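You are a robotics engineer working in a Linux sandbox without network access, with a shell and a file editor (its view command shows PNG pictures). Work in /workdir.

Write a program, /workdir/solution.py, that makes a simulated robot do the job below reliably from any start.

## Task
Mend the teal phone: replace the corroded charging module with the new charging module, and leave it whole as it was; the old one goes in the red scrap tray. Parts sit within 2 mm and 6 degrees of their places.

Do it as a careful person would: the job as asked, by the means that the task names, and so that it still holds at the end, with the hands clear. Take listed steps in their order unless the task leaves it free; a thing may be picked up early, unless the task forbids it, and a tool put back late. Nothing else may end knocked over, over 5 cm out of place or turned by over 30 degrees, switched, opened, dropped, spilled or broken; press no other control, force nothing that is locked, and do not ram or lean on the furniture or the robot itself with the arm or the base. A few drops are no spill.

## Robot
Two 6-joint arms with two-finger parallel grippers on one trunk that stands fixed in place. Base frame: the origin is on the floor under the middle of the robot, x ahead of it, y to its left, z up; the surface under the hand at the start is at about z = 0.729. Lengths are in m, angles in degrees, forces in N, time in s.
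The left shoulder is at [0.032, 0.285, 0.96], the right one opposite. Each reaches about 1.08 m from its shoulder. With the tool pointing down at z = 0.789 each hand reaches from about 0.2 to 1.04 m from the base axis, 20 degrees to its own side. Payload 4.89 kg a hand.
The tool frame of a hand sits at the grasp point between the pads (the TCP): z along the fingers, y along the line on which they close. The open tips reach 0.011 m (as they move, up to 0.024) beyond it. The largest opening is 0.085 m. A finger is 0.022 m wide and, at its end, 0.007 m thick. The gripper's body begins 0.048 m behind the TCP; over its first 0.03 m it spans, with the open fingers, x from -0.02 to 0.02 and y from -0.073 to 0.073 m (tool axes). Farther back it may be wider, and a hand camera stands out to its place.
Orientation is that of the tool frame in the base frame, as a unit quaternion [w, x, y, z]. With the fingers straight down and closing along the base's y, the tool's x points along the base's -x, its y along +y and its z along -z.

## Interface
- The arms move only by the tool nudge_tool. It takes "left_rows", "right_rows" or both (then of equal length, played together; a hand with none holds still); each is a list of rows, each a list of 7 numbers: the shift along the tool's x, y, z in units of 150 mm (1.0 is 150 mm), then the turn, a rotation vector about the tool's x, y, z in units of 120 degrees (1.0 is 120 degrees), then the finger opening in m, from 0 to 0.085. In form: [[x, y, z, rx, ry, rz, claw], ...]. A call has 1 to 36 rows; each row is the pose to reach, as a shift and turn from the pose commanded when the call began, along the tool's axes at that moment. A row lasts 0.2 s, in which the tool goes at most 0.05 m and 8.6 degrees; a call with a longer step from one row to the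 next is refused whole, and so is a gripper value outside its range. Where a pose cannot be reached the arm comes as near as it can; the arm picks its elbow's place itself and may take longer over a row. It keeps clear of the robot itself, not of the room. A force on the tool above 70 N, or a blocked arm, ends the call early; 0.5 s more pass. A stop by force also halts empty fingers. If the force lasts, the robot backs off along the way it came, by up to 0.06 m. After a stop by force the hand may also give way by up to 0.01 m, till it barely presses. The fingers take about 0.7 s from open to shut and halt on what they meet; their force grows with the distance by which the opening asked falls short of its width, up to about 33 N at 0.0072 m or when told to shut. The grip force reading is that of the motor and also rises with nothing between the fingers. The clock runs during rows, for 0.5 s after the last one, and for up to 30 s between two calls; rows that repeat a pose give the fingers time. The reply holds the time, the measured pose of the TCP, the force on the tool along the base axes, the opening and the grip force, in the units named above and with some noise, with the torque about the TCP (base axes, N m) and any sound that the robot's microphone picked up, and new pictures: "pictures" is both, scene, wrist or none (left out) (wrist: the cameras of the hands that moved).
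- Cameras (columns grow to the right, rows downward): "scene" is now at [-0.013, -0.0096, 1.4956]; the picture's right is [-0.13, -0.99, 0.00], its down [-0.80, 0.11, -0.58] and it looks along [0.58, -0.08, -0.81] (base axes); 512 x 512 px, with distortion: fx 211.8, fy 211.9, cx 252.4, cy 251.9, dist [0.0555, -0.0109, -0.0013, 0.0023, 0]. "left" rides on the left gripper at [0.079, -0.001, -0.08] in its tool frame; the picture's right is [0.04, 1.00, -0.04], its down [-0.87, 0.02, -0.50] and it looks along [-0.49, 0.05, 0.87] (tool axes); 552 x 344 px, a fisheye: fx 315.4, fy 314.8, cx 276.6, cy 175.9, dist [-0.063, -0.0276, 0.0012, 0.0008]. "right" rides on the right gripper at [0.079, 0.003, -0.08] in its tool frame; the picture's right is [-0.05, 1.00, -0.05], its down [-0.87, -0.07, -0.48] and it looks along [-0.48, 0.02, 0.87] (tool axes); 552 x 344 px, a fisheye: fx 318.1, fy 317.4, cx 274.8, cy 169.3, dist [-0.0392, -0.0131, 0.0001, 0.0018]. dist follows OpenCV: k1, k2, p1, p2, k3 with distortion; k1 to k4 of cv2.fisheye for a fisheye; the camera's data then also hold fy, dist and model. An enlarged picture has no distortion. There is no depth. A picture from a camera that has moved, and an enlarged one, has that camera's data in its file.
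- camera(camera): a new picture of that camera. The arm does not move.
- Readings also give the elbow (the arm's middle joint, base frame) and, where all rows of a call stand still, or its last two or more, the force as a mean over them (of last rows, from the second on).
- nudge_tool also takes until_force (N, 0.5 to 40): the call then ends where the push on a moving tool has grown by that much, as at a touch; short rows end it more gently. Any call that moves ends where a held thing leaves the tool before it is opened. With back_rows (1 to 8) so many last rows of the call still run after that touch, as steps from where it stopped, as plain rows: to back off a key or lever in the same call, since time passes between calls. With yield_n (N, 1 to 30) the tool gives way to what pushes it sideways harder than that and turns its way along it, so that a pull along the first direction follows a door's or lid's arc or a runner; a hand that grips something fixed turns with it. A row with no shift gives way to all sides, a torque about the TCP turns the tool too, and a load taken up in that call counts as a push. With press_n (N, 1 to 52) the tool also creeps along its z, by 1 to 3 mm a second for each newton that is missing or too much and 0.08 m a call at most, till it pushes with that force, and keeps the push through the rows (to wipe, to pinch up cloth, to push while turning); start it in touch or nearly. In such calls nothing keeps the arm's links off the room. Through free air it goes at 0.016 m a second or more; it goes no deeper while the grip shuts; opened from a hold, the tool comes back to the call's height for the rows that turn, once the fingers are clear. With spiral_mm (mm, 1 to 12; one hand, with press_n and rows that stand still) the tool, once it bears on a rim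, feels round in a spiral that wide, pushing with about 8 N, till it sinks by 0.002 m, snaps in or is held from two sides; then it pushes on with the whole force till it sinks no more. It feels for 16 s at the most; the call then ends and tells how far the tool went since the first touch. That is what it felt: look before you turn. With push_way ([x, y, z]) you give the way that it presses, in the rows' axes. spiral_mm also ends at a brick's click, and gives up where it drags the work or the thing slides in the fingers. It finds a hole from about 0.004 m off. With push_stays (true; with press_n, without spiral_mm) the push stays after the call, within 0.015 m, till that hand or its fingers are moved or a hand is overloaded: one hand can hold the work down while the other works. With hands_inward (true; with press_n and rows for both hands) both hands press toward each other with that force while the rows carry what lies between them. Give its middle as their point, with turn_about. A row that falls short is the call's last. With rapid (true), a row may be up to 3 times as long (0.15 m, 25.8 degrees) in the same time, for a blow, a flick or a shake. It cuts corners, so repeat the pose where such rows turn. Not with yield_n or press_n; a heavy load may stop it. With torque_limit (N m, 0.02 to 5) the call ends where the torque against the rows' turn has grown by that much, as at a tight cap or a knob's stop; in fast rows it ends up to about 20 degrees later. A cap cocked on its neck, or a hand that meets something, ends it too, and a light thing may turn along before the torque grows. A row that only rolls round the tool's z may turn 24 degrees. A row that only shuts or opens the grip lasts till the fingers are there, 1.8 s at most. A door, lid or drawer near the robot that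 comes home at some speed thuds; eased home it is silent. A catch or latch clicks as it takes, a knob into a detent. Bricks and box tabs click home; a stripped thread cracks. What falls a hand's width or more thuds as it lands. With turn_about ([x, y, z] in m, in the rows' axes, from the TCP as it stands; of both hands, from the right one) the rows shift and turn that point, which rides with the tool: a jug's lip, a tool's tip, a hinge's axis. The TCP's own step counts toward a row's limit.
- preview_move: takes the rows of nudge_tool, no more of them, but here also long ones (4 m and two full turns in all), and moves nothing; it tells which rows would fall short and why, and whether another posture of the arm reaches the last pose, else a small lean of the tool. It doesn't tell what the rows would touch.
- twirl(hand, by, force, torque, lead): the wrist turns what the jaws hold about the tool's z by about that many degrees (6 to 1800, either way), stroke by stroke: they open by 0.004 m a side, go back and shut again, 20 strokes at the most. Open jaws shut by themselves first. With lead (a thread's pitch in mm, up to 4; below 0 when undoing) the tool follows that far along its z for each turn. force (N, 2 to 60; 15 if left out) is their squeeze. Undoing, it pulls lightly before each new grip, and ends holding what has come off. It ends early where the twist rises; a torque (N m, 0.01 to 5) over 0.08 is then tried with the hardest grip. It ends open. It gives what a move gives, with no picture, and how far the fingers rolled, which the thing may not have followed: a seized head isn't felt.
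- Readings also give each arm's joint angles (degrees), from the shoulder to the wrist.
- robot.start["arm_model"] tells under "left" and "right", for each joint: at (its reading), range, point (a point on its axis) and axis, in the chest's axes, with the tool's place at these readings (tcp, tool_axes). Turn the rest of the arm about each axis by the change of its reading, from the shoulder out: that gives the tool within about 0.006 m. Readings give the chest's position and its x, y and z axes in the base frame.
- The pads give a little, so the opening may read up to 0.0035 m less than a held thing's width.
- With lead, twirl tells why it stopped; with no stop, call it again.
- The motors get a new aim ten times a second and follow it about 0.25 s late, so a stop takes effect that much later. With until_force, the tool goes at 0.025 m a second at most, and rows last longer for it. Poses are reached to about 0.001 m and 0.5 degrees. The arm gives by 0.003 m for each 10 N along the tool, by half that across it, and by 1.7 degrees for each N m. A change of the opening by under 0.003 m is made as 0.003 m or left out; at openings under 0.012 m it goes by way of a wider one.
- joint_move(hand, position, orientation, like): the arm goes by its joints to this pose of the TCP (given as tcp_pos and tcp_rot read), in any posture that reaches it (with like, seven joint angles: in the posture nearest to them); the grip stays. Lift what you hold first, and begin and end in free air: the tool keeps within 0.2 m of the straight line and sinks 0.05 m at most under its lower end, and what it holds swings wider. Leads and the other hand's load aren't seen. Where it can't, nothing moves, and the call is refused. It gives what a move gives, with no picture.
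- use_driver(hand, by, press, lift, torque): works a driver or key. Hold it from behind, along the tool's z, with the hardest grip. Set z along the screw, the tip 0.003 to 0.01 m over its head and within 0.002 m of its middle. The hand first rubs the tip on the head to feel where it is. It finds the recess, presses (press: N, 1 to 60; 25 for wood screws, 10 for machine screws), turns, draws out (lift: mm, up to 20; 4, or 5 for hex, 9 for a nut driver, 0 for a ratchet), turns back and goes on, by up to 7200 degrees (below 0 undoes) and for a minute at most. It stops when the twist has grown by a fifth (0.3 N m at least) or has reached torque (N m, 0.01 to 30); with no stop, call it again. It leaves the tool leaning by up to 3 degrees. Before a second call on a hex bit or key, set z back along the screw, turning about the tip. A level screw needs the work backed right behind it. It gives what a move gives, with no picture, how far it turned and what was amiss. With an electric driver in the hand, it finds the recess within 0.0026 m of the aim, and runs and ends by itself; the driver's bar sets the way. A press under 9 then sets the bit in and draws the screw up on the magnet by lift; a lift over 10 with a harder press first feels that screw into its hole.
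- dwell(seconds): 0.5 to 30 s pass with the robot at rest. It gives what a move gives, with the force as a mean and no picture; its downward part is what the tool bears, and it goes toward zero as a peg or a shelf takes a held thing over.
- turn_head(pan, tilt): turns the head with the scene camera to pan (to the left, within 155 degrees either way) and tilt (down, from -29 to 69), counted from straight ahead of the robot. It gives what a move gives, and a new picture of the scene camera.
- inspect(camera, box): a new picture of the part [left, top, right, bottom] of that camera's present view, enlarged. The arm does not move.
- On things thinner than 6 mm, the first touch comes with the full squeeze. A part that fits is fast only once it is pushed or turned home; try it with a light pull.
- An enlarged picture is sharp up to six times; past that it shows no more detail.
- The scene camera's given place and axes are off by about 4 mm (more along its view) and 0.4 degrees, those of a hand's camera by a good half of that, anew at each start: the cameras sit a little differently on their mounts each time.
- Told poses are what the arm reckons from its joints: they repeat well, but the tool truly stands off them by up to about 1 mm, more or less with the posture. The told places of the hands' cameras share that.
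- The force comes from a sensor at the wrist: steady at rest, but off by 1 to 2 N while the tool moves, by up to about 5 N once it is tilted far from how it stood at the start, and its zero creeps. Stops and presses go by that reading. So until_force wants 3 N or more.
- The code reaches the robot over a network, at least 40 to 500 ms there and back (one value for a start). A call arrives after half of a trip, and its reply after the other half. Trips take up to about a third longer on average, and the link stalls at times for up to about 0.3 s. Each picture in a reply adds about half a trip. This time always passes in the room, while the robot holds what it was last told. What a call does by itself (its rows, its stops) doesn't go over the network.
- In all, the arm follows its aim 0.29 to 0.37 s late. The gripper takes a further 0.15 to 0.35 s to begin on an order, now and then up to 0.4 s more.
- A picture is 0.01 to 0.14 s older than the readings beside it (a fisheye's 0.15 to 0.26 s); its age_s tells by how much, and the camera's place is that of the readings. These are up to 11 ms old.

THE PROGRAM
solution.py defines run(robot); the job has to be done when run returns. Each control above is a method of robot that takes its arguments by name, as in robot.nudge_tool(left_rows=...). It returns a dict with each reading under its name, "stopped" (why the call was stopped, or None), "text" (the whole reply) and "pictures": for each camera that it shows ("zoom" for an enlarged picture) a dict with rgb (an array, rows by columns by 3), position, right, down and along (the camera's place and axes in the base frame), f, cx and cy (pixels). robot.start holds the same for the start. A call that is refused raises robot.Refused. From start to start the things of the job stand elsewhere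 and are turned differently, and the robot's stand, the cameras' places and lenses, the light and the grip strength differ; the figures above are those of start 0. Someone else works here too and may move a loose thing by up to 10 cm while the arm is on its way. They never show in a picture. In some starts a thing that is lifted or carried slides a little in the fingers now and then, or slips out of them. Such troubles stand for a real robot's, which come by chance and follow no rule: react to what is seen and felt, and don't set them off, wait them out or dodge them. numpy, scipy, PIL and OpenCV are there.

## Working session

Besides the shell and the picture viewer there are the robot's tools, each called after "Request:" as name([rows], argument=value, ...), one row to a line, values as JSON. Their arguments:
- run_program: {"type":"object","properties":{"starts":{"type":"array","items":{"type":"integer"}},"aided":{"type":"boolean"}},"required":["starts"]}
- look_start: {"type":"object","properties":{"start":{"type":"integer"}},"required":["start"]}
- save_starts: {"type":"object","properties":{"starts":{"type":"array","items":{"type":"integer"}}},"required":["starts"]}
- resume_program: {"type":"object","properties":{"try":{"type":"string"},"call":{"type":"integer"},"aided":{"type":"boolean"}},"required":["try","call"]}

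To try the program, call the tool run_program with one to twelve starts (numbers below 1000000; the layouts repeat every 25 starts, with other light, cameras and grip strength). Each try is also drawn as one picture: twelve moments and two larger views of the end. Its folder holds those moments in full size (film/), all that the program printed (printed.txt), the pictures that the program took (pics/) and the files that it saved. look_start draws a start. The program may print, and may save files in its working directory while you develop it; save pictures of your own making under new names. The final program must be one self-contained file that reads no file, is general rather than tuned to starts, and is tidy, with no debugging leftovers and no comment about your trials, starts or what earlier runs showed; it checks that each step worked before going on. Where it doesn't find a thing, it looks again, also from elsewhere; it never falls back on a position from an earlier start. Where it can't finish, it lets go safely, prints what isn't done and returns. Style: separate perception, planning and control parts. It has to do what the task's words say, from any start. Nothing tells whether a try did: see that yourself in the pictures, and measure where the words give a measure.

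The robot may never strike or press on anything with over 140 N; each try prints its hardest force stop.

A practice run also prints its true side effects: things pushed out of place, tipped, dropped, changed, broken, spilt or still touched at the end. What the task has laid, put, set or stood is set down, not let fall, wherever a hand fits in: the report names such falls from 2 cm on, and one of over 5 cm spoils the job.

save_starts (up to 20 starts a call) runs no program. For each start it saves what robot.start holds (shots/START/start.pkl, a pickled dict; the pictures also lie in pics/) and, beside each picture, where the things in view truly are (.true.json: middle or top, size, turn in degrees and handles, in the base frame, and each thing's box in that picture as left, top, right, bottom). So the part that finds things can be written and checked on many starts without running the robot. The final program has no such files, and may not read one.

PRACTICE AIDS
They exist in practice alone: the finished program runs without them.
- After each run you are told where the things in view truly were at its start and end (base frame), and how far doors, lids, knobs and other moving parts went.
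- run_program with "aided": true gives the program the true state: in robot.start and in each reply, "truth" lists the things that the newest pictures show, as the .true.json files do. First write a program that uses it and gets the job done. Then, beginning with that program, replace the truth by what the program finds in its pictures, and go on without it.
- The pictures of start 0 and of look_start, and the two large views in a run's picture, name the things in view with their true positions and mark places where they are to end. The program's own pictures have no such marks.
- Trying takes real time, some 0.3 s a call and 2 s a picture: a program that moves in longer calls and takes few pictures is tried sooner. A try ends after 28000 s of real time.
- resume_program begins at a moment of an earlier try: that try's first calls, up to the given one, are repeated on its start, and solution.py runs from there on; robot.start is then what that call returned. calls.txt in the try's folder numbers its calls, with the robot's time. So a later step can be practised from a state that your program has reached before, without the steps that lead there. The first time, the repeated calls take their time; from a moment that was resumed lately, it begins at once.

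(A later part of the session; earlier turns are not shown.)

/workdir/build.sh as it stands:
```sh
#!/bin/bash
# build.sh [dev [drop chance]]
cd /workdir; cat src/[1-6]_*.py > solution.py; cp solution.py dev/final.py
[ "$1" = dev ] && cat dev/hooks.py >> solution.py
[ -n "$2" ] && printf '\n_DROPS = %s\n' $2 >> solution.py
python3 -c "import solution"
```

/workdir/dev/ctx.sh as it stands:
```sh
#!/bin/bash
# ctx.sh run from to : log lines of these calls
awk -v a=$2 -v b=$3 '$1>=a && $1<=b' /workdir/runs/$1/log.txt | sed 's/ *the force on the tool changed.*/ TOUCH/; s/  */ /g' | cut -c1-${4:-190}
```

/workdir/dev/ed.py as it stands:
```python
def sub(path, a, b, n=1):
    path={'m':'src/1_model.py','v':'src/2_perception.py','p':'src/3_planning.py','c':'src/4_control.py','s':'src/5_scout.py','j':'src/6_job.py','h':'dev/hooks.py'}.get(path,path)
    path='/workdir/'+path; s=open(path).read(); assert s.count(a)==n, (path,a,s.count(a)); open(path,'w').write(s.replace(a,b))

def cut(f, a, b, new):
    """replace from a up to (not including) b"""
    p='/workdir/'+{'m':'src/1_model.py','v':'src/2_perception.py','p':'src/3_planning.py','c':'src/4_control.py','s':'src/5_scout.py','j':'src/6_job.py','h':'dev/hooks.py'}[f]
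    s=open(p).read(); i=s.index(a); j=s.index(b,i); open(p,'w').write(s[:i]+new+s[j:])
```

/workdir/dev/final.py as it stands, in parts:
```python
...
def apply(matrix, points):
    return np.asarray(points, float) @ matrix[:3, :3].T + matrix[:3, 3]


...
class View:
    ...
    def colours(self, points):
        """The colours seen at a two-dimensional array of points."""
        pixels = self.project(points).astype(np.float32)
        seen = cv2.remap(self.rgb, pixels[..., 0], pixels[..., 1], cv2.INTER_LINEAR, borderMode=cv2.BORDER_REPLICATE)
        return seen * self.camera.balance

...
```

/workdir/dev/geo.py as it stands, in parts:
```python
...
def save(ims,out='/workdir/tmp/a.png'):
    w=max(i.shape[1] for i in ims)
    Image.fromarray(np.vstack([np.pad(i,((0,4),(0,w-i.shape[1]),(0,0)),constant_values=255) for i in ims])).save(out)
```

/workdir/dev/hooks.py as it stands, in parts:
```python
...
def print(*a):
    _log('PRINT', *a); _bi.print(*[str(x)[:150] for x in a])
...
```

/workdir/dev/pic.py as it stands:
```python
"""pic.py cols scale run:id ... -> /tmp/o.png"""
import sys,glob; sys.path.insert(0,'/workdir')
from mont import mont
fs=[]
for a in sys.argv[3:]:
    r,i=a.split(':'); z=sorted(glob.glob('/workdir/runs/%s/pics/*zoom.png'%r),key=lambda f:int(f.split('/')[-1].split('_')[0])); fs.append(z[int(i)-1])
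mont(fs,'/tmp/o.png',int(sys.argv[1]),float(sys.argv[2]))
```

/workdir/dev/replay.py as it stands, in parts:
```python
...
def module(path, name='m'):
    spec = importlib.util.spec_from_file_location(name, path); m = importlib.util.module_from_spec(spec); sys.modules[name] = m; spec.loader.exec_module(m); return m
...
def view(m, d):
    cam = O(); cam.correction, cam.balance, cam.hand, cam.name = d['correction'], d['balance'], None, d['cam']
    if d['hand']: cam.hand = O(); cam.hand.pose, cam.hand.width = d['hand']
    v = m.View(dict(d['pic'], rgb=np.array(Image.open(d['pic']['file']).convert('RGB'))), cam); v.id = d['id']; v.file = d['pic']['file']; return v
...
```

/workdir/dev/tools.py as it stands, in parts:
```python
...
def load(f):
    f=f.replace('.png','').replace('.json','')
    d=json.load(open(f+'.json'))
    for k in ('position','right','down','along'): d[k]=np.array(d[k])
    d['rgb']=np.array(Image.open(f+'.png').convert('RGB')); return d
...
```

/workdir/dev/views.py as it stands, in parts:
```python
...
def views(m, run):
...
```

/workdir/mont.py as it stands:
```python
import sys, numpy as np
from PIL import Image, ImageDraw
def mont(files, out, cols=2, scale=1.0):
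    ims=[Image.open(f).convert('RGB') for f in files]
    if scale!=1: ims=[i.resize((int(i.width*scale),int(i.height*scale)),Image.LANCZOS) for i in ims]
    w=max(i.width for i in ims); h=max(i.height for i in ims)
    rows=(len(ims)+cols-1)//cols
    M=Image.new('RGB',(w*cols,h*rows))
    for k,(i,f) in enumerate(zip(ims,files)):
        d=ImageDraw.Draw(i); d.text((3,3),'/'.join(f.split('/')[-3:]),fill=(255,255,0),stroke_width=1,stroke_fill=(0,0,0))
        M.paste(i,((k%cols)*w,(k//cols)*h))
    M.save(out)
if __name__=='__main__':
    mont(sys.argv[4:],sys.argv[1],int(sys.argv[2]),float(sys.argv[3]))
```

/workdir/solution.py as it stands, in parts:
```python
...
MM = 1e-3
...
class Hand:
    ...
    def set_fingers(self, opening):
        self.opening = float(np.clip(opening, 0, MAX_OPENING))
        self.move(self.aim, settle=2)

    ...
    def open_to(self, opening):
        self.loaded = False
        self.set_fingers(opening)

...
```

```bash
cd /workdir && dev/ctx.sh 036_start127 158 167 170 | grep -v " fit "; dev/ctx.sh 036_start130 152 169 170 | grep -v " fit "; python3 dev/pic.py 2 0.8 036_start127:30 036_start127:32
```

```text
158 294.1 mv tip (-252.5 -207.8 21.6 | 1.6 -0.0 0.1) err [ 0.01 -0.35 -0.41] w 31.2/30.7 g 0 f [ 0.3 -0.3 0. ] 
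159 294.1 -grasp link strip
160 296.7 mv tip (-190.7 -206.2 20.6 | 1.6 0.1 0.1) err [-0.02 -0.03 0.09] w 22.0/21.7 g 0 f [ 0. -0.3 -0.3] 
161 299.6 mv F tip (-190.0 -206.3 -16.9 | 1.2 -0.0 0.1) err [-0.72 -0.03 0.11] w 22.0/21.7 g 0 f [ 0.4 -0.3 0.2] 
162 301.2 mv F tip (-189.8 -206.4 -20.5 | 1.2 -0.0 0.1) err [-0.92 -0.03 0. ] w 22.0/21.7 g 0 f [ 0.6 -0.2 0.2] ): TOUCH
163 302.5 mv F tip (-189.8 -206.4 -20.6 | 1.2 -0.0 0.1) err [-0.92 -0.03 0. ] w 22.0/21.7 g 0 f [ 0.5 -0.3 -0.2] ): TOUCH
163 302.5 PRINT Trying again: the fingers do not get down beside the link strip
163 302.5 -let_go
164 303.9 mv tip (-189.7 -206.4 -20.4 | 1.2 -0.0 0.1) err [-1.02 -0.03 -0.2 ] w 22.0/21.7 g 0 f [ 0.4 -0.3 -0.1] 
165 305.2 mv tip (-188.8 -206.5 -0.1 | 1.2 -0.0 0.1) err [-0.9 -0.1 -0.3] w 22.0/21.7 g 0 f [ 0.4 -0.3 -0.7] 
165 305.2 == put_in link strip
166 306.2 mv tip (-189.0 -206.3 20.4 | 1.2 -0.0 0.1) err [-0.7 -0.2 0.29] w 22.0/21.7 g 0 f [ 0.4 -0.2 -0.3] 
167 308.6 mv tip (-251.9 -208.0 21.2 | 1.2 -0.0 0.1) err [-0.84 0.17 -0.01] w 31.2/30.7 g 0 f [ 0.6 -0.2 -0.1] 
152 314.8 mv tip (-49.0 -0.3 15.2 | -0.5 0.1 -0.5) err [-0.43 -0.15 0.67] w 39.5/34.7 g 20 f [-0.2 0.3 0. ] 
153 316.4 mv F tip (-49.3 -0.7 7.1 | -0.3 -0.1 -0.4) err [-0.23 0.35 0.57] w 39.5/34.7 g 20 f [0. 0. 0.6] 
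154 317.9 mv F tip (-50.1 -0.2 5.0 | -0.3 0.0 -0.3) err [0.67 0.05 0. ] w 39.5/34.7 g 20 f [-1.4 0.7 0.1] ): TOUCH
155 319.2 mv F tip (-50.2 -0.3 4.9 | -0.3 0.0 -0.3) err [0.67 0.15 0. ] w 39.5/34.7 g 20 f [-1.3 0.7 0. ] ): TOUCH
155 319.2 rest 1.2
156 321.0 mv tip (-49.5 -0.8 5.5 | -0.3 0.0 -0.3) err [-0.13 0.45 0.1 ] w 44.8/44.7 g 0 f [-0.6 0.3 0. ] 
157 322.2 mv tip (-49.4 -0.8 21.7 | -0.3 0.0 -0.3) err [-0.23 0.45 0.1 ] w 44.8/44.7 g 0 f [-0.8 0.3 0.2] 
158 324.8 mv tip (-50.4 -0.5 32.3 | -0.3 0.0 -0.3) err [-0.55 0.29 0.17] w 56.0/55.7 g 0 f [-0.1 0.1 -0.5] 
159 324.8 PRINT Trying again: the new module does not lie in its seat
159 324.8 -let_go
159 324.8 == put_in new module
160 326.9 mv tip (-51.4 -0.2 32.3 | -0.3 -0.1 0.1) err [0.3 0.19 0.21] w 56.0/55.7 g 0 f [-0.7 0.2 -0.5] 
161 326.9 -grasp new module
162 329.8 mv tip (-51.4 -0.3 21.8 | -0.3 -0.0 0.1) err [0.28 0.09 0. ] w 44.8/44.7 g 0 f [-0.1 0.4 0. ] 
163 331.4 mv F tip (-51.2 -0.0 12.4 | -0.3 -0.1 0.1) err [ 0.18 -0.21 -0.41] w 44.8/44.7 g 0 f [-0.8 0.9 0.4] 
164 333.5 mv F tip (-51.0 0.0 5.4 | -0.3 -0.0 0.1) err [-0.02 -0.31 0.19] w 44.8/44.7 g 0 f [-0.3 0. 0.7] 
165 335.3 mv tip (-51.1 -0.1 4.9 | 0.1 -0.0 0.1) err [-0.02 -0.21 -0.01] w 39.5/38.7 g 3 f [-0.2 -0.6 1.2] 
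166 341.5 mv tip (-50.9 0.2 6.9 | 0.1 -0.1 0.1) err [-0.02 -0.51 -2.71] w 33.6/34.7 g 1 f [-1.2 0.7 4.8] 
166 341.5 PRINT Trying again: the fingers did not close on the new module
166 341.5 -let_go
167 342.9 mv tip (-50.9 0.2 6.9 | 0.1 -0.1 0.1) err [-0.02 -0.51 -2.71] w 33.6/34.7 g 0 f [-1.2 0.8 4.5] 
168 344.3 mv tip (-51.2 0.4 27.5 | 0.1 -0.0 0.1) err [ 0.2 -0.1 -0.6] w 33.6/34.7 g 0 f [ 0. 0. -0.6] 
168 344.3 == put_in new module
169 348.5 mv tip (-51.3 -0.7 31.3 | 90.0 0.2 0.1) err [ 0.08 0.29 -0.42] w 37.6/37.9 g 0 f [-0.6 0.3 -0.4] 
```

View /tmp/o.png

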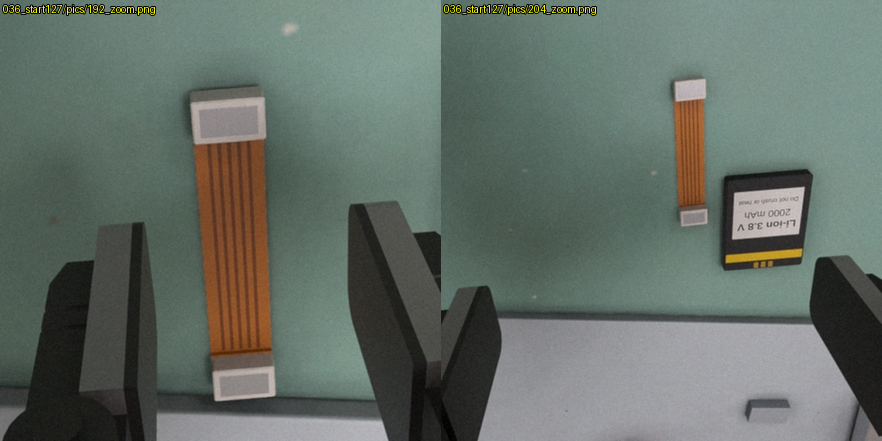

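```bash
cd /workdir && PYTHONPATH=dev python3 -c "
from ed import sub
sub('j','''            hand.set_fingers(hand.width + 6 * MM if hand.squeezes else hand.opening)
''','''            touches = hand.width > hand.opening + 0.7 * MM
            hand.open_to(hand.width + 5 * MM if touches else hand.opening)
''')" && ./build.sh && python3 -m pyflakes solution.py 2>/dev/null; python3 -c "import ast;ast.parse(open('solution.py').read())" && wc -l solution.py && grep -n "open(\|pickle\|_log\|truth" solution.py; awk 'length>120' solution.py | wc -l; rm -rf old/src_037; cp -r src old/src_037
```

```text
1556 solution.py
0
```

Request:
run_program(starts=[10,11,12,13,14])

```text
start 10: the program ran to its end; ended at 522 s after 273 calls; force stops 0; side effects: none; picture: runs/037_start10/film.png
truly, at the start (base frame, m): phone body middle [0.656, -0.026, 0.768], turned -108.0 degrees; charging module middle [0.591, -0.147, 0.755], turned -94.0 degrees; teal back cover middle [0.656, -0.026, 0.771], turned -108.0 degrees; scrap top [0.668, -0.291, 0.749], turned -75.0 degrees; red scrap tray middle [0.668, -0.291, 0.754], turned -75.0 degrees; phone holder middle [0.656, -0.026, 0.754], turned -108.0 degrees; port repair parts board middle [0.658, -0.022, 0.745], turned -93.0 degrees; port repair leaflet middle [0.924, -0.038, 0.869], turned -96.0 degrees
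truly, at the end (base frame, m): phone body middle [0.657, -0.026, 0.768], turned -108.0 degrees; charging module middle [0.612, -0.011, 0.768], turned -108.0 degrees; teal back cover middle [0.657, -0.026, 0.771], turned -108.0 degrees; corroded charging module middle [0.668, -0.294, 0.751], turned -165.0 degrees; scrap top [0.668, -0.291, 0.749], turned -75.0 degrees; red scrap tray middle [0.668, -0.291, 0.754], turned -75.0 degrees; phone holder middle [0.657, -0.026, 0.754], turned -108.0 degrees; port repair parts board middle [0.658, -0.022, 0.745], turned -93.0 degrees
The phone is mended and the corroded module lies in the scrap tray.

start 11: the program ran to its end; ended at 478 s after 277 calls; force stops 0; side effects: none; picture: runs/037_start11/film.png
truly, at the start (base frame, m): phone body middle [0.789, 0.096, 0.759], turned -104.0 degrees; charging module middle [0.758, -0.031, 0.746], turned -92.0 degrees; teal back cover middle [0.789, 0.096, 0.762], turned -104.0 degrees; scrap top [0.853, -0.117, 0.741], turned 21.0 degrees; red scrap tray middle [0.853, -0.117, 0.747], turned 21.0 degrees; phone holder middle [0.789, 0.096, 0.746], turned -104.0 degrees; port repair parts board middle [0.822, 0.098, 0.737], turned -89.0 degrees
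truly, at the end (base frame, m): phone body middle [0.789, 0.097, 0.759], turned -104.0 degrees; charging module middle [0.746, 0.107, 0.759], turned -104.0 degrees; teal back cover middle [0.789, 0.097, 0.762], turned -104.0 degrees; corroded charging module middle [0.849, -0.117, 0.743], turned 110.0 degrees; scrap top [0.854, -0.117, 0.741], turned 21.0 degrees
The phone is mended and the corroded module lies in the scrap tray.

start 12: the program ran to its end; ended at 503 s after 271 calls; force stops 0; side effects: none; picture: runs/037_start12/film.png
truly, at the start (base frame, m): phone body middle [0.63, 0.115, 0.756], turned -79.0 degrees; charging module middle [0.578, -0.009, 0.742], turned -90.0 degrees; teal back cover middle [0.63, 0.115, 0.759], turned -79.0 degrees; scrap top [0.662, -0.089, 0.736], turned -91.0 degrees; red scrap tray middle [0.662, -0.089, 0.742], turned -91.0 degrees; phone holder middle [0.63, 0.115, 0.742], turned -79.0 degrees; port repair parts board middle [0.635, 0.124, 0.732], turned -86.0 degrees; port repair leaflet middle [0.9, 0.142, 0.857], turned -87.0 degrees
truly, at the end (base frame, m): phone body middle [0.631, 0.115, 0.756], turned -79.0 degrees; charging module middle [0.584, 0.106, 0.756], turned -79.0 degrees; teal back cover middle [0.631, 0.115, 0.759], turned -79.0 degrees; corroded charging module middle [0.659, -0.092, 0.739], turned -180.0 degrees; scrap top [0.663, -0.089, 0.736], turned -91.0 degrees; red scrap tray middle [0.663, -0.089, 0.742], turned -91.0 degrees
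The phone is mended and the corroded module lies in the scrap tray.

start 13: the program ran to its end; ended at 311 s after 240 calls; force stops 0; side effects: none; picture: runs/037_start13/film.png
truly, at the start (base frame, m): charging module middle [0.846, -0.008, 0.743], turned -85.0 degrees; teal back cover middle [0.868, 0.13, 0.757], turned -94.0 degrees; scrap top [0.926, -0.091, 0.737], turned -103.0 degrees; phone holder middle [0.868, 0.13, 0.742], turned -94.0 degrees; port repair parts board middle [0.9, 0.125, 0.733], turned -85.0 degrees
truly, at the end (base frame, m): phone body middle [0.868, 0.13, 0.754], turned -94.0 degrees; charging module middle [0.846, -0.008, 0.743], turned -85.0 degrees; teal back cover middle [0.868, 0.13, 0.757], turned -94.0 degrees; scrap top [0.926, -0.091, 0.737], turned -103.0 degrees; phone holder middle [0.868, 0.13, 0.742], turned -94.0 degrees; port repair parts board middle [0.9, 0.125, 0.733], turned -85.0 degrees; red scrap tray middle [0.926, -0.091, 0.742], turned -103.0 degrees; port repair leaflet middle [1.168, 0.148, 0.858], turned -85.0 degrees
Trying again: nudge_tool was refused: row 1 steps farther than a row can; nothing moved
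Trying again: nudge_tool was refused: row 1 steps farther than a row can; nothing moved
Trying again: nudge_tool was refused: row 1 steps farther than a row can; nothing moved
Trying again: nudge_tool was refused: row 1 steps farther than a row can; nothing moved
Trying again: nudge_tool was refused: row 1 steps farther than a row can; nothing moved
Trying again: nudge_tool was refused: row 1 steps farther than a row can; nothing moved
Trying again: nudge_tool was refused: row 1 steps farther than a row can; nothing moved
Trying again: nudge_tool was refused: row 1 steps farther than a row can; nothing moved
Trying again: nudge_tool was refused: row 1 steps farther than a row can; nothing moved
Trying again: nudge_tool was refused: row 1 steps farther than a row can; nothing moved
Trying again: the cover was not felt where it was seen
Stopped: the cover was not felt where it was seen. Not done: find the phone; find the bare mat and the scrap tray; take out the back cover; take out the battery; take out the speaker box; take out the link strip; put the corroded module in the scrap tray; fit the new module; fit the link strip; fit the speaker box; fit the battery; fit the back cover; see that the corroded module lies in the scrap tray.

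start 14: the program ran to its end; ended at 572 s after 286 calls; force stops 0; side effects: none; picture: runs/037_start14/film.png
truly, at the start (base frame, m): phone body middle [0.676, 0.157, 0.767], turned -66.0 degrees; charging module middle [0.635, 0.001, 0.755], turned -93.0 degrees; teal back cover middle [0.676, 0.157, 0.771], turned -66.0 degrees; scrap top [0.731, -0.085, 0.75], turned 154.0 degrees; phone holder middle [0.676, 0.157, 0.755], turned -66.0 degrees; port repair parts board middle [0.688, 0.138, 0.746], turned -83.0 degrees; red scrap tray middle [0.731, -0.085, 0.756], turned 154.0 degrees
truly, at the end (base frame, m): phone body middle [0.676, 0.157, 0.767], turned -66.0 degrees; charging module middle [0.635, 0.139, 0.768], turned -66.0 degrees; teal back cover middle [0.676, 0.157, 0.771], turned -66.0 degrees; corroded charging module middle [0.733, -0.09, 0.752], turned -120.0 degrees; scrap top [0.731, -0.085, 0.75], turned 154.0 degrees; red scrap tray middle [0.731, -0.085, 0.756], turned 154.0 degrees
Trying again: stopped in row 7 (right hand): the held thing left the tool; the commanded pose is now the measured one
The phone is mended and the corroded module lies in the scrap tray.
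```

View /workdir/runs/037_start13/film.png

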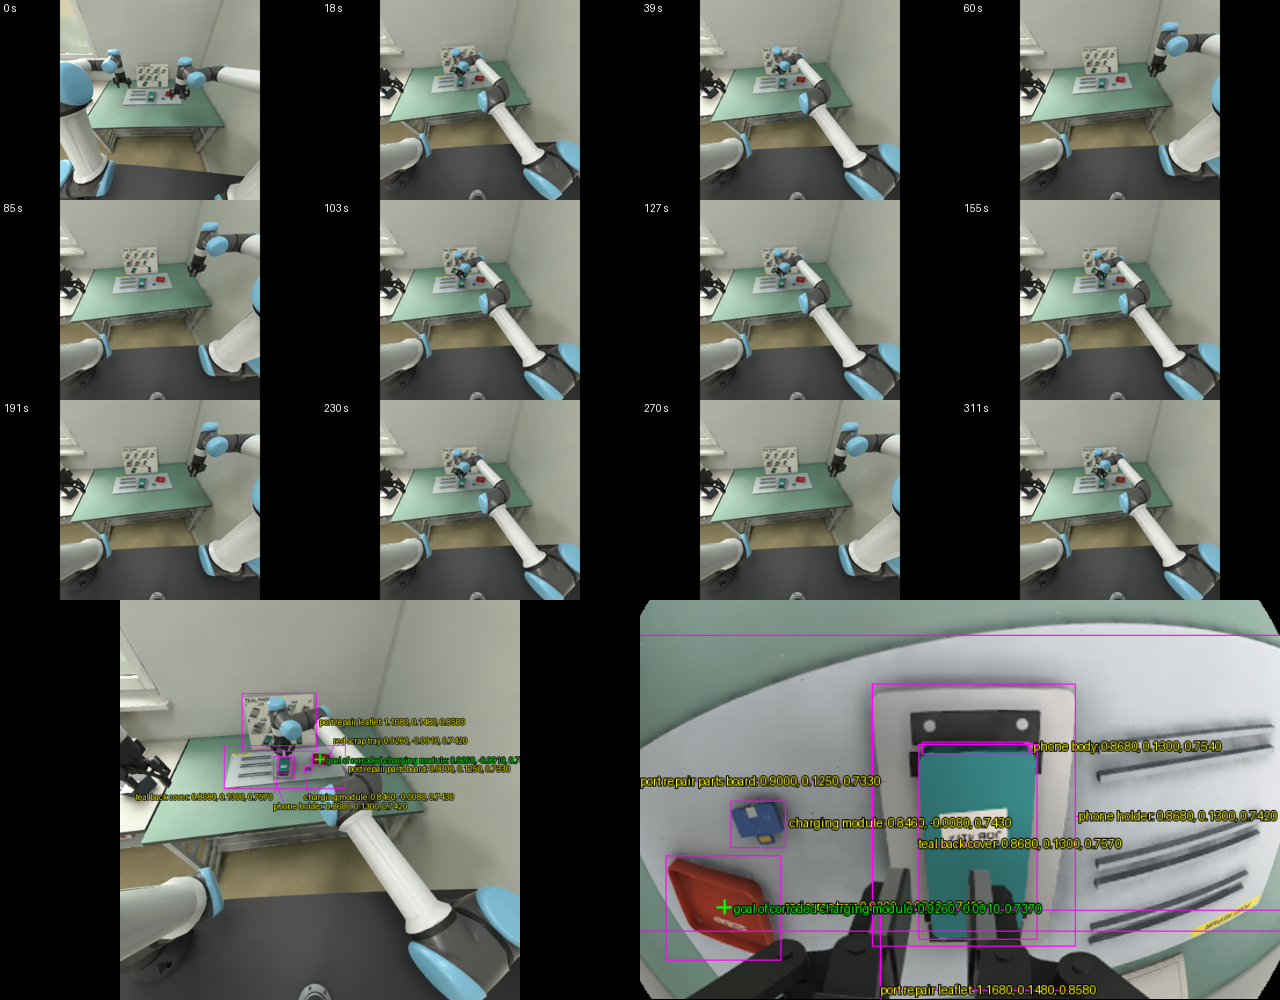

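```bash
cd /workdir && ls runs/037_start13 runs/037_start13/pics | head -40; head -40 runs/037_start13/calls.txt | cut -c1-260; ls dev
```

```text
runs/037_start13:
calls.txt
film
film.png
pics
printed.txt
solution.py

runs/037_start13/pics:
000_left.json
000_left.png
000_right.json
000_right.png
000_scene.json
000_scene.png
004_scene.json
004_scene.png
005_zoom.json
005_zoom.png
008_zoom.json
008_zoom.png
010_zoom.json
010_zoom.png
012_zoom.json
012_zoom.png
014_zoom.json
014_zoom.png
017_zoom.json
017_zoom.png
028_scene.json
028_scene.png
029_zoom.json
029_zoom.png
032_zoom.json
032_zoom.png
034_zoom.json
034_zoom.png
036_zoom.json
036_zoom.png
038_zoom.json
1 3.3 s nudge_tool
2 6.0 s nudge_tool
3 7.1 s turn_head
4 7.2 s inspect
5 12.9 s nudge_tool
6 13.0 s inspect
7 14.4 s nudge_tool
8 14.5 s inspect
9 15.8 s nudge_tool
10 15.9 s inspect
11 17.1 s nudge_tool
12 17.1 s inspect
13 18.4 s nudge_tool
14 18.4 s inspect
15 20.1 s nudge_tool
16 22.6 s nudge_tool
17 23.4 s nudge_tool
18 24.8 s nudge_tool
19 26.2 s nudge_tool
20 27.7 s nudge_tool
21 32.6 s nudge_tool
22 33.6 s turn_head
23 33.7 s inspect
24 39.0 s nudge_tool
25 39.1 s inspect
26 40.5 s nudge_tool
27 40.6 s inspect
28 42.0 s nudge_tool
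29 42.0 s inspect
30 43.2 s nudge_tool
31 43.2 s inspect
32 44.5 s nudge_tool
33 44.5 s inspect
34 46.1 s nudge_tool
35 48.4 s nudge_tool
36 49.3 s nudge_tool
37 50.6 s nudge_tool
38 52.1 s nudge_tool
39 53.6 s nudge_tool
40 58.5 s nudge_tool
best.sh
bundle.py
cal0.pkl
calib0.py
ctx.sh
diff.py
drops.py
e1.py
e2.py
e3.py
e4.py
e5.py
e6.py
e7.py
e8.py
e9.py
ed.py
f1.py
final.py
fitgeo.py
geo.py
glare.py
hooks.py
inhand.py
kin.py
lib0.py
mat.py
newc.py
newc2.py
patch.py
pic.py
rakes.sh
refit.py
replay.py
resume.py
resume_tail.py
seeks.py
seeks2.py
show.py
slides.py
surv_stats.py
surv_test.py
tools.py
tray.py
views.py
```

```bash
cd /workdir && cat dev/kin.py; python3 - <<'E'
import pickle,numpy as np
np.set_printoptions(precision=4,suppress=True,linewidth=200)
st,calls=pickle.load(open('runs/036_start125/calls.pkl','rb'))
for s in ('right','left'):
    for k,v in st['arm_model'][s].items(): print(s,k,np.array(v).tolist())
print([k for k in st])
print(calls[20][2]['text'])
E
```

```text
import sys,pickle; sys.path.insert(0,'/workdir/dev')
from replay import *
from scipy.spatial.transform import Rotation as R
m=module('/workdir/dev/final.py'); st=pickle.load(open('/workdir/shots/0/start.pkl','rb')); AM=st['arm_model']
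def fk(side,q,pts=False):
    a=AM[side]; T=np.eye(4); P=[]
    for at,p,ax,x in zip(a['at'],a['point'],a['axis'],q):
        P.append(m.apply(T,p)); r=np.eye(4); r[:3,:3]=R.from_rotvec(np.radians(x-at)*np.array(ax,float)).as_matrix(); r[:3,3]=p-r[:3,:3]@p; T=T@r
    t=np.eye(4); t[:3,:3]=R.from_matrix(np.array(a['tool_axes']).T).as_matrix(); t[:3,3]=a['tcp']; C=m.pose(st['chest position'])
    return (C@T@t@m.Hand.TOOL_AXES, m.apply(C,P)) if pts else C@T@t@m.Hand.TOOL_AXES
J=[0,1,3,4,5,6]
def ik(side,q,G):
    q=np.array(q,float)
    for _ in range(20):
        T=fk(side,q); e=m.untwist(m.inv(T)@G)
        if np.abs(e).max()<1e-5: break
        Jm=np.array([m.untwist(m.inv(T)@fk(side,q+0.01*np.eye(7)[j]))/0.01 for j in J]).T
        q[J]+=np.clip(np.linalg.lstsq(Jm,e,rcond=None)[0],-20,20)
    return q
def follow(side,q,*goals,show=True):
    Q=[np.array(q,float)]
    for G in goals:
        for P in m.interpolate(fk(side,Q[-1]),G,0.02): Q.append(ik(side,Q[-1],P))
        if show: print(side,Q[-1].round(0),'low z',fk(side,Q[-1],True)[1][3:,2].min().round(3))
    Q=np.array(Q); print('  max step',np.abs(np.diff(Q,axis=0)).max(0).round(0),'q5 range',Q[:,5].min().round(),Q[:,5].max().round()); return Q[-1]
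if __name__=='__main__':
    for s in AM:
        for k,v in AM[s].items(): print(s,k,v)
right at [3.1, 12.19, 0.0, 88.79, 100.98, 89.99, 3.09]
right range [[-170.0, 170.0], [-95.0, 112.0], [0.0, 0.0], [2.0, 164.0], [-66.0, 273.0], [-170.0, 170.0], [-175.0, 175.0]]
right point [[0.06, -0.42, 0.0], [0.0525, -0.2822, 0.0], [0.0525, -0.2822, 0.0], [0.1493, -0.4082, 0.4154], [0.5335, -0.3874, 0.3407], [0.5266, -0.2605, 0.3407], [0.6265, -0.2551, 0.2407]]
right axis [[0.0, 0.0, 1.0], [-0.0541, 0.9985, 0.0], [0.0, 0.0, 0.0], [-0.0541, 0.9985, 0.0], [0.0541, -0.9985, 0.0], [-0.9985, -0.0541, 0.0002], [-0.0002, 0.0001, -1.0]]
right slides [False, False, False, False, False, False, False]
right tcp [0.6264, -0.2551, 0.0986]
right tool_axes [[-1.0, -0.0001, 0.0002], [-0.0001, 1.0, 0.0001], [-0.0002, 0.0001, -1.0]]
left at [14.24, 5.84, 0.0, 96.13, 101.84, 89.97, 14.23]
left range [[-170.0, 170.0], [-95.0, 112.0], [0.0, 0.0], [2.0, 164.0], [-66.0, 273.0], [-170.0, 170.0], [-175.0, 175.0]]
left point [[0.06, 0.42, 0.0], [0.0261, 0.2862, 0.0], [0.0261, 0.2862, 0.0], [0.1002, 0.4026, 0.4228], [0.4719, 0.3083, 0.3415], [0.4407, 0.1852, 0.3415], [0.5374, 0.1606, 0.2412]]
left axis [[0.0, 0.0, -1.0], [0.246, 0.9693, 0.0], [0.0, 0.0, 0.0], [0.246, 0.9693, 0.0], [-0.246, -0.9693, 0.0], [0.9693, -0.246, -0.0023], [0.0024, 0.0, 1.0]]
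left slides [False, False, False, False, False, False, False]
left tcp [0.537, 0.1606, 0.0992]
left tool_axes [[-1.0, 0.0002, 0.0024], [0.0002, 1.0, 0.0], [-0.0024, 0.0, -1.0]]
['stopped', 'text', 'time', 'left_tcp_pos', 'left_tcp_rot', 'left_wrist_force', 'left_ft_torque', 'left_gripper_width', 'left_grasp_force', 'left_joint angles', 'left_elbow', 'right_tcp_pos', 'right_tcp_rot', 'right_wrist_force', 'right_ft_torque', 'right_gripper_width', 'right_grasp_force', 'right_joint angles', 'right_elbow', 'chest position', 'chest axes', 'head pan, tilt', 'pictures', 'arm_model']
time: 49.6
left_tcp_pos: [0.4205, 0.4599, 1.0799]
left_tcp_rot: [-0.001, 0.0, 1.0, -0.001]
left_wrist_force: [-0.3, -0.3, -0.2]
left_mean force: [0.27, -0.45, -0.12]
left_ft_torque: [0.05, -0.03, 0.0]
left_gripper_width: 0.0853
left_grasp_force: 0.0
left_joint angles: [-28.0, -21.1, 0.0, 116.1, 94.9, 90.0, -28.1]
left_elbow: [-0.072, 0.3421, 1.3561]
right_tcp_pos: [0.6102, 0.039, 0.8039]
right_tcp_rot: [-0.001, 0.154, 0.988, 0.002]
right_wrist_force: [-0.4, -0.7, 0.0]
right_mean force: [0.01, -0.27, 0.14]
right_ft_torque: [0.11, -0.06, 0.01]
right_gripper_width: 0.0796
right_grasp_force: 0.0
right_joint angles: [29.0, 42.2, 0.0, 83.5, 125.7, 89.7, 46.6]
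right_elbow: [0.3062, -0.2759, 1.2749]
right joints allow a turn about the tool's z of: [120.0, -220.0]
chest position: [-0.0001, 0.0001, 0.96]
chest axes: [[1.0, 0.0, 0.0], [0.0, 1.0, 0.0], [0.0, 0.0, 1.0]]
head pan, tilt: [-3.3, 50.3]
```

```bash
cd /workdir; python3 - <<'E'
import glob,re,os,numpy as np
n=0
for r in sorted(glob.glob('runs/0*')):
    f=r+'/log.txt'
    if not os.path.exists(f) or int(r[5:8])<16: continue
    L=open(f).read(); t=re.findall(r'tray \d+ score (\S+) \((\S+) (\S+)',L)
    if not t: continue
    n+=1
    P=np.array([[float(x) for x in a] for a in t]); P=P[P[:,0]>0.3]
    d=np.linalg.norm(P[:,1:]-P[0,1:],axis=1)
    if d.max()>28: print(r,P.round(1).tolist())
print(n)
E
python3 - <<'E'
import glob,re,os,numpy as np
for r in sorted(glob.glob('/workdir/runs/0*')):
    f=r+'/log.txt'
    if not os.path.exists(f) or int(os.path.basename(r)[:3])<16: continue
    L=open(f).read().splitlines()
    if any('DROP' in l for l in L): continue
    ev=[(l.split()[0],' '.join(l.split()[2:])[:70]) for l in L if ('-hunt' in l or 'Trying' in l)]
    if len(ev)>1: print(os.path.basename(r),ev[:6])
E
```

```text
runs/018_start9 [[0.9, 736.7, -109.1], [0.6, 718.7, -131.1], [0.4, 718.7, -123.1], [0.7, 724.5, -124.4], [0.7, 724.8, -124.6]]
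runs/020_start27 [[0.9, 718.0, -172.5], [0.6, 684.8, -175.4], [0.4, 700.8, -169.4], [0.9, 718.0, -172.5], [0.6, 698.0, -170.5], [0.5, 700.0, -172.5], [0.7, 701.8, -169.9]]
59
016_start1 [('79', 'PRINT Trying again: stopped in row 5 (right hand): the held thing left'), ('191', 'PRINT Trying again: stopped in row 9 (right hand): the held thing left')]
016_start4 [('41', 'PRINT Trying again: stopped in row 6 (right hand): the held thing left'), ('59', 'PRINT Trying again: the fingers do not get down beside the battery'), ('66', 'PRINT Trying again: the fingers do not get down beside the battery'), ('73', 'PRINT Trying again: the fingers do not get down beside the battery'), ('80', 'PRINT Trying again: the fingers do not get down beside the battery')]
016_start5 [('78', 'PRINT Trying again: the fingers did not close on the corroded module'), ('86', 'PRINT Trying again: the fingers did not close on the corroded module'), ('94', 'PRINT Trying again: the fingers did not close on the corroded module'), ('102', 'PRINT Trying again: the fingers did not close on the corroded module'), ('111', 'PRINT Trying again: the fingers did not close on the corroded module')]
018_start3 [('82', 'PRINT Trying again: the scrap tray is no longer where it stood'), ('104', 'PRINT Trying again: the scrap tray is no longer where it stood'), ('125', 'PRINT Trying again: the scrap tray is no longer where it stood'), ('143', 'PRINT Trying again: the fingers did not close on the corroded module')]
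018_start5 [('31', 'PRINT Trying again: something lies on the mat where the part was to go'), ('135', 'PRINT Trying again: stopped in row 10 (right hand): the held thing lef'), ('225', 'PRINT Trying again: the fingers did not close on the battery')]
018_start8 [('81', 'PRINT Trying again: the scrap tray is no longer where it stood'), ('102', 'PRINT Trying again: the scrap tray is no longer where it stood'), ('141', 'PRINT Trying again: the fingers did not close on the new module'), ('153', 'PRINT Trying again: the new module has tipped in the fingers'), ('180', 'PRINT Trying again: the new module does not lie in its seat'), ('212', 'PRINT Trying again: the fingers did not close on the link strip')]
020_start25 [('28', 'PRINT Trying again: no free place on the mat for the back cover'), ('40', 'PRINT Trying again: no free place on the mat for the back cover'), ('52', 'PRINT Trying again: no free place on the mat for the back cover'), ('64', 'PRINT Trying again: no free place on the mat for the back cover'), ('76', 'PRINT Trying again: no free place on the mat for the back cover'), ('88', 'PRINT Trying again: no free place on the mat for the back cover')]
023_start0 [('32', '-hunt back cover'), ('100', '-hunt new module'), ('145', '-hunt link strip'), ('243', '-hunt speaker box')]
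024_start0 [('0', '-hunt new module'), ('36', '-hunt new module'), ('102', '-hunt new module'), ('138', '-hunt speaker box'), ('264', '-hunt battery')]
026_start58 [('2', '-hunt link strip'), ('48', '-hunt link strip')]
027_start51 [('2', '-hunt link strip'), ('9', 'PRINT Trying again: the fingers do not get down beside the link strip'), ('17', 'PRINT Trying again: the fingers do not get down beside the link strip'), ('31', 'PRINT Trying again: stopped in row 6 (right hand): the force on the to'), ('39', 'PRINT Trying again: the fingers do not get down beside the link strip'), ('55', 'PRINT Trying again: the fingers do not get down beside the link strip')]
028_start53 [('2', '-hunt speaker box'), ('23', 'PRINT Trying again: the fingers did not close on the overturned speake'), ('31', 'PRINT Trying again: the fingers did not close on the overturned speake'), ('40', 'PRINT Trying again: the fingers did not close on the overturned speake'), ('48', 'PRINT Trying again: the fingers did not close on the overturned speake'), ('58', 'PRINT Trying again: the fingers did not close on the overturned speake')]
029_start56 [('2', '-hunt corroded module'), ('48', '-hunt corroded module')]
030_start50 [('2', '-hunt link strip'), ('21', 'PRINT Trying again: the fingers do not get down beside the overturned '), ('29', 'PRINT Trying again: the fingers do not get down beside the overturned '), ('42', '-hunt link strip'), ('86', 'PRINT Trying again: the link strip does not lie flat'), ('88', '-hunt link strip')]
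031_start51 [('2', '-hunt link strip'), ('15', 'PRINT Trying again: the fingers do not get down beside the link strip'), ('23', 'PRINT Trying again: the fingers do not get down beside the link strip'), ('42', '-hunt link strip'), ('49', 'PRINT Trying again: the fingers do not get down beside the link strip'), ('58', 'PRINT Trying again: the fingers do not get down beside the link strip')]
032_start53 [('2', '-hunt speaker box'), ('63', '-hunt speaker box'), ('108', '-hunt speaker box')]
033_start51 [('2', '-hunt link strip'), ('9', 'PRINT Trying again: the fingers do not get down beside the link strip'), ('17', 'PRINT Trying again: the fingers do not get down beside the link strip'), ('25', 'PRINT Trying again: the fingers do not get down beside the link strip'), ('62', 'PRINT Trying again: the link strip does not lie in its seat')]
035_start101 [('108', '-hunt new module'), ('156', 'PRINT Trying again: stopped in row 8 (right hand): the held thing left'), ('160', '-hunt link strip')]
035_start103 [('14', "PRINT Trying again: the holder's screws were not seen clearly"), ('30', "PRINT Trying again: the holder's screws were not seen clearly"), ('46', "PRINT Trying again: the holder's screws were not seen clearly"), ('62', "PRINT Trying again: the holder's screws were not seen clearly"), ('78', "PRINT Trying again: the holder's screws were not seen clearly"), ('94', "PRINT Trying again: the holder's screws were not seen clearly")]
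035_start105 [('106', '-hunt new module'), ('253', '-hunt back cover')]
035_start106 [('28', 'PRINT Trying again: stopped in row 7 (right hand): the held thing left'), ('32', '-hunt back cover'), ('120', '-hunt new module')]
035_start109 [('92', 'PRINT Trying again: the fingers did not close on the corroded module'), ('115', '-hunt new module')]
036_start127 [('105', '-hunt new module'), ('151', 'PRINT Trying again: stopped in row 7 (right hand): the held thing left'), ('155', '-hunt link strip'), ('163', 'PRINT Trying again: the fingers do not get down beside the link strip'), ('168', '-hunt link strip')]
036_start130 [('92', 'PRINT Trying again: stopped in row 1 (right hand): the held thing left'), ('105', 'PRINT Trying again: stopped in row 5 (right hand): the held thing left'), ('109', '-hunt corroded module'), ('115', '-hunt new module'), ('159', 'PRINT Trying again: the new module does not lie in its seat'), ('166', 'PRINT Trying again: the fingers did not close on the new module')]
```

View /workdir/runs/037_start11/film.png

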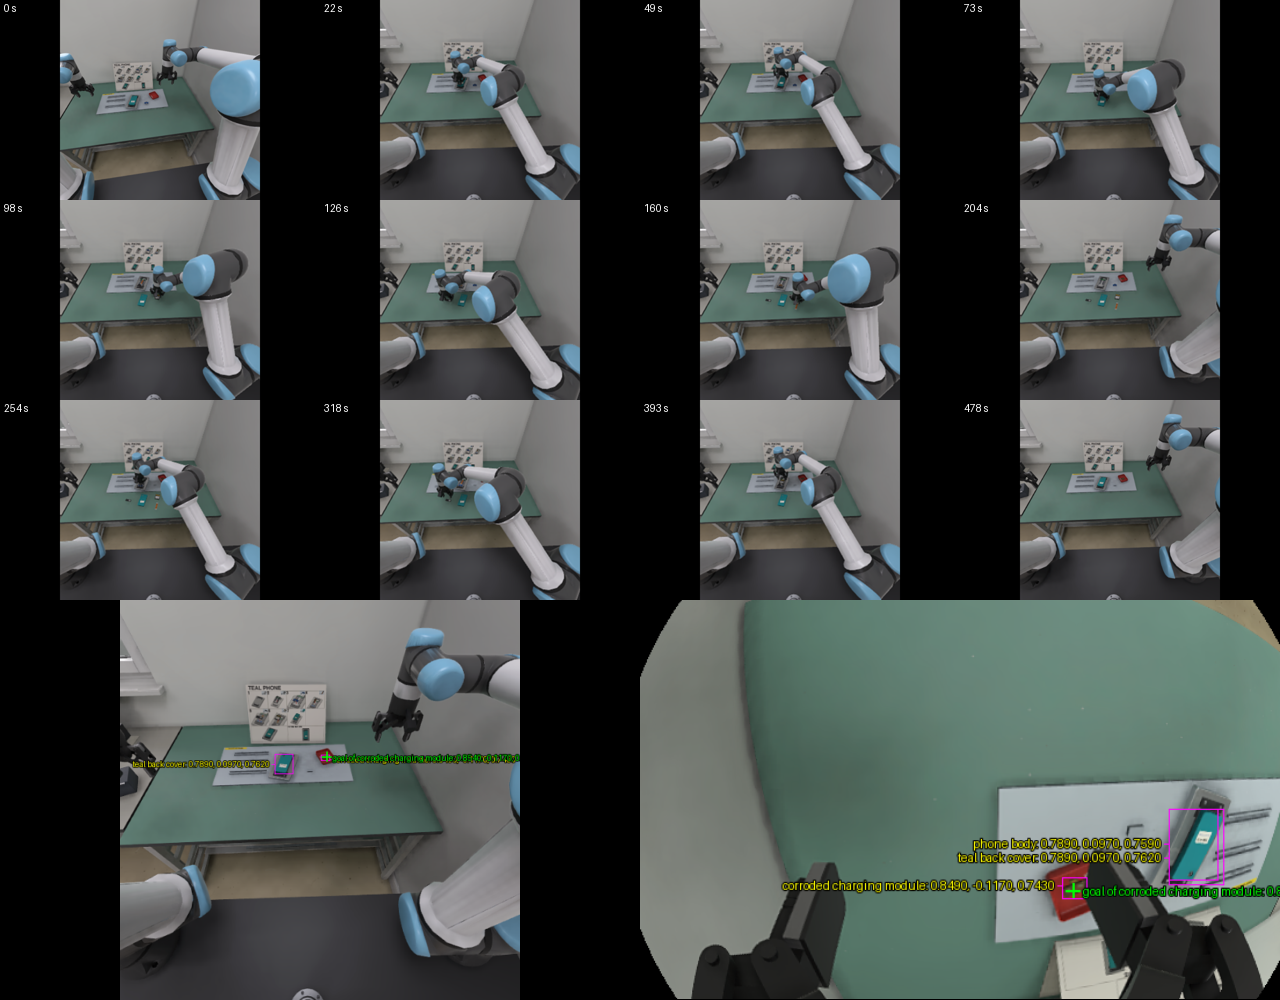

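```bash
cd /workdir && grep -n "fit link strip\|fit corroded\|fit speaker" runs/036_start125/log.txt | head -8 | cut -c1-120; cat > /tmp/o.py <<'E'
import sys; sys.path.insert(0,'/workdir/dev')
from views import *
m=module('/workdir/dev/final.py'); V,b=views(m,'036_start125')
out=[]
for i,z in ((int(sys.argv[1]),5),(int(sys.argv[2]),5)):
    v=view(m,V[i]); xs=np.arange(-75,75,0.125); ys=np.arange(35,-35,-0.125)
    P=np.stack([*np.meshgrid(xs,ys),np.full((len(ys),len(xs)),z)],-1)*b.unit
    im=(np.clip(v.colours(m.apply(b.phone,P))/255,0,1)**0.7*255).astype(np.uint8).copy()
    for x in range(-70,71,10): cv2.putText(im,str(x),(int((x+75)*8)-8,14),0,0.45,(255,255,0),1); cv2.line(im,(int((x+75)*8),16),(int((x+75)*8),26),(255,255,0))
    out.append(im)
Image.fromarray(np.vstack(out)).save('/tmp/o.png')
E
python3 /tmp/o.py 14 16
```

```text
107: 54 113.3   fit speaker box [12] score 0.98 seat (0.2 0.1 -0.5 | -0.0 -0.2 0.0) chg (0.2 0.1 -0.5 | -0.0 -0.2 0.0) 
117: 62 128.4   fit speaker box [13] score 0.98 seat (-149.9 50.1 15.2 | 0.3 0.0 -0.1) chg (0.0 -0.0 0.2 | 0.0 -0.2 -0.1
129: 70 144.4   fit link strip [14] score 0.94 seat (0.0 0.1 -0.3 | -0.0 -0.1 -0.0) chg (0.0 0.1 -0.3 | -0.0 -0.1 -0.0) 
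139: 78 161.0   fit link strip [15] score 0.94 seat (-111.7 -314.0 13.8 | 0.0 0.9 -0.3) chg (0.2 -0.0 0.5 | 0.1 0.8 -0.3
151: 86 177.5   fit corroded module [16] score 0.92 seat (-0.2 -0.1 0.2 | 0.0 0.2 -0.7) chg (-0.2 -0.1 0.2 | 0.0 0.2 -0.
163: 96 195.4   fit corroded module [18] score 0.92 seat (153.9 -220.2 13.4 | -12.2 0.2 -0.6) chg (0.1 0.5 -0.5 | 0.3 0.
174:104 208.8   fit corroded module [19] score 0.86 seat (147.1 -225.5 -19.3 | -18.3 -1.4 0.2) chg (-0.2 0.3 -1.0 | -0.9
262:147 283.1   fit link strip [27] score 0.95 seat (-112.0 -314.7 -30.2 | 0.1 -0.2 -0.0) chg (-0.2 -0.2 -0.1 | -0.1 -0.
```

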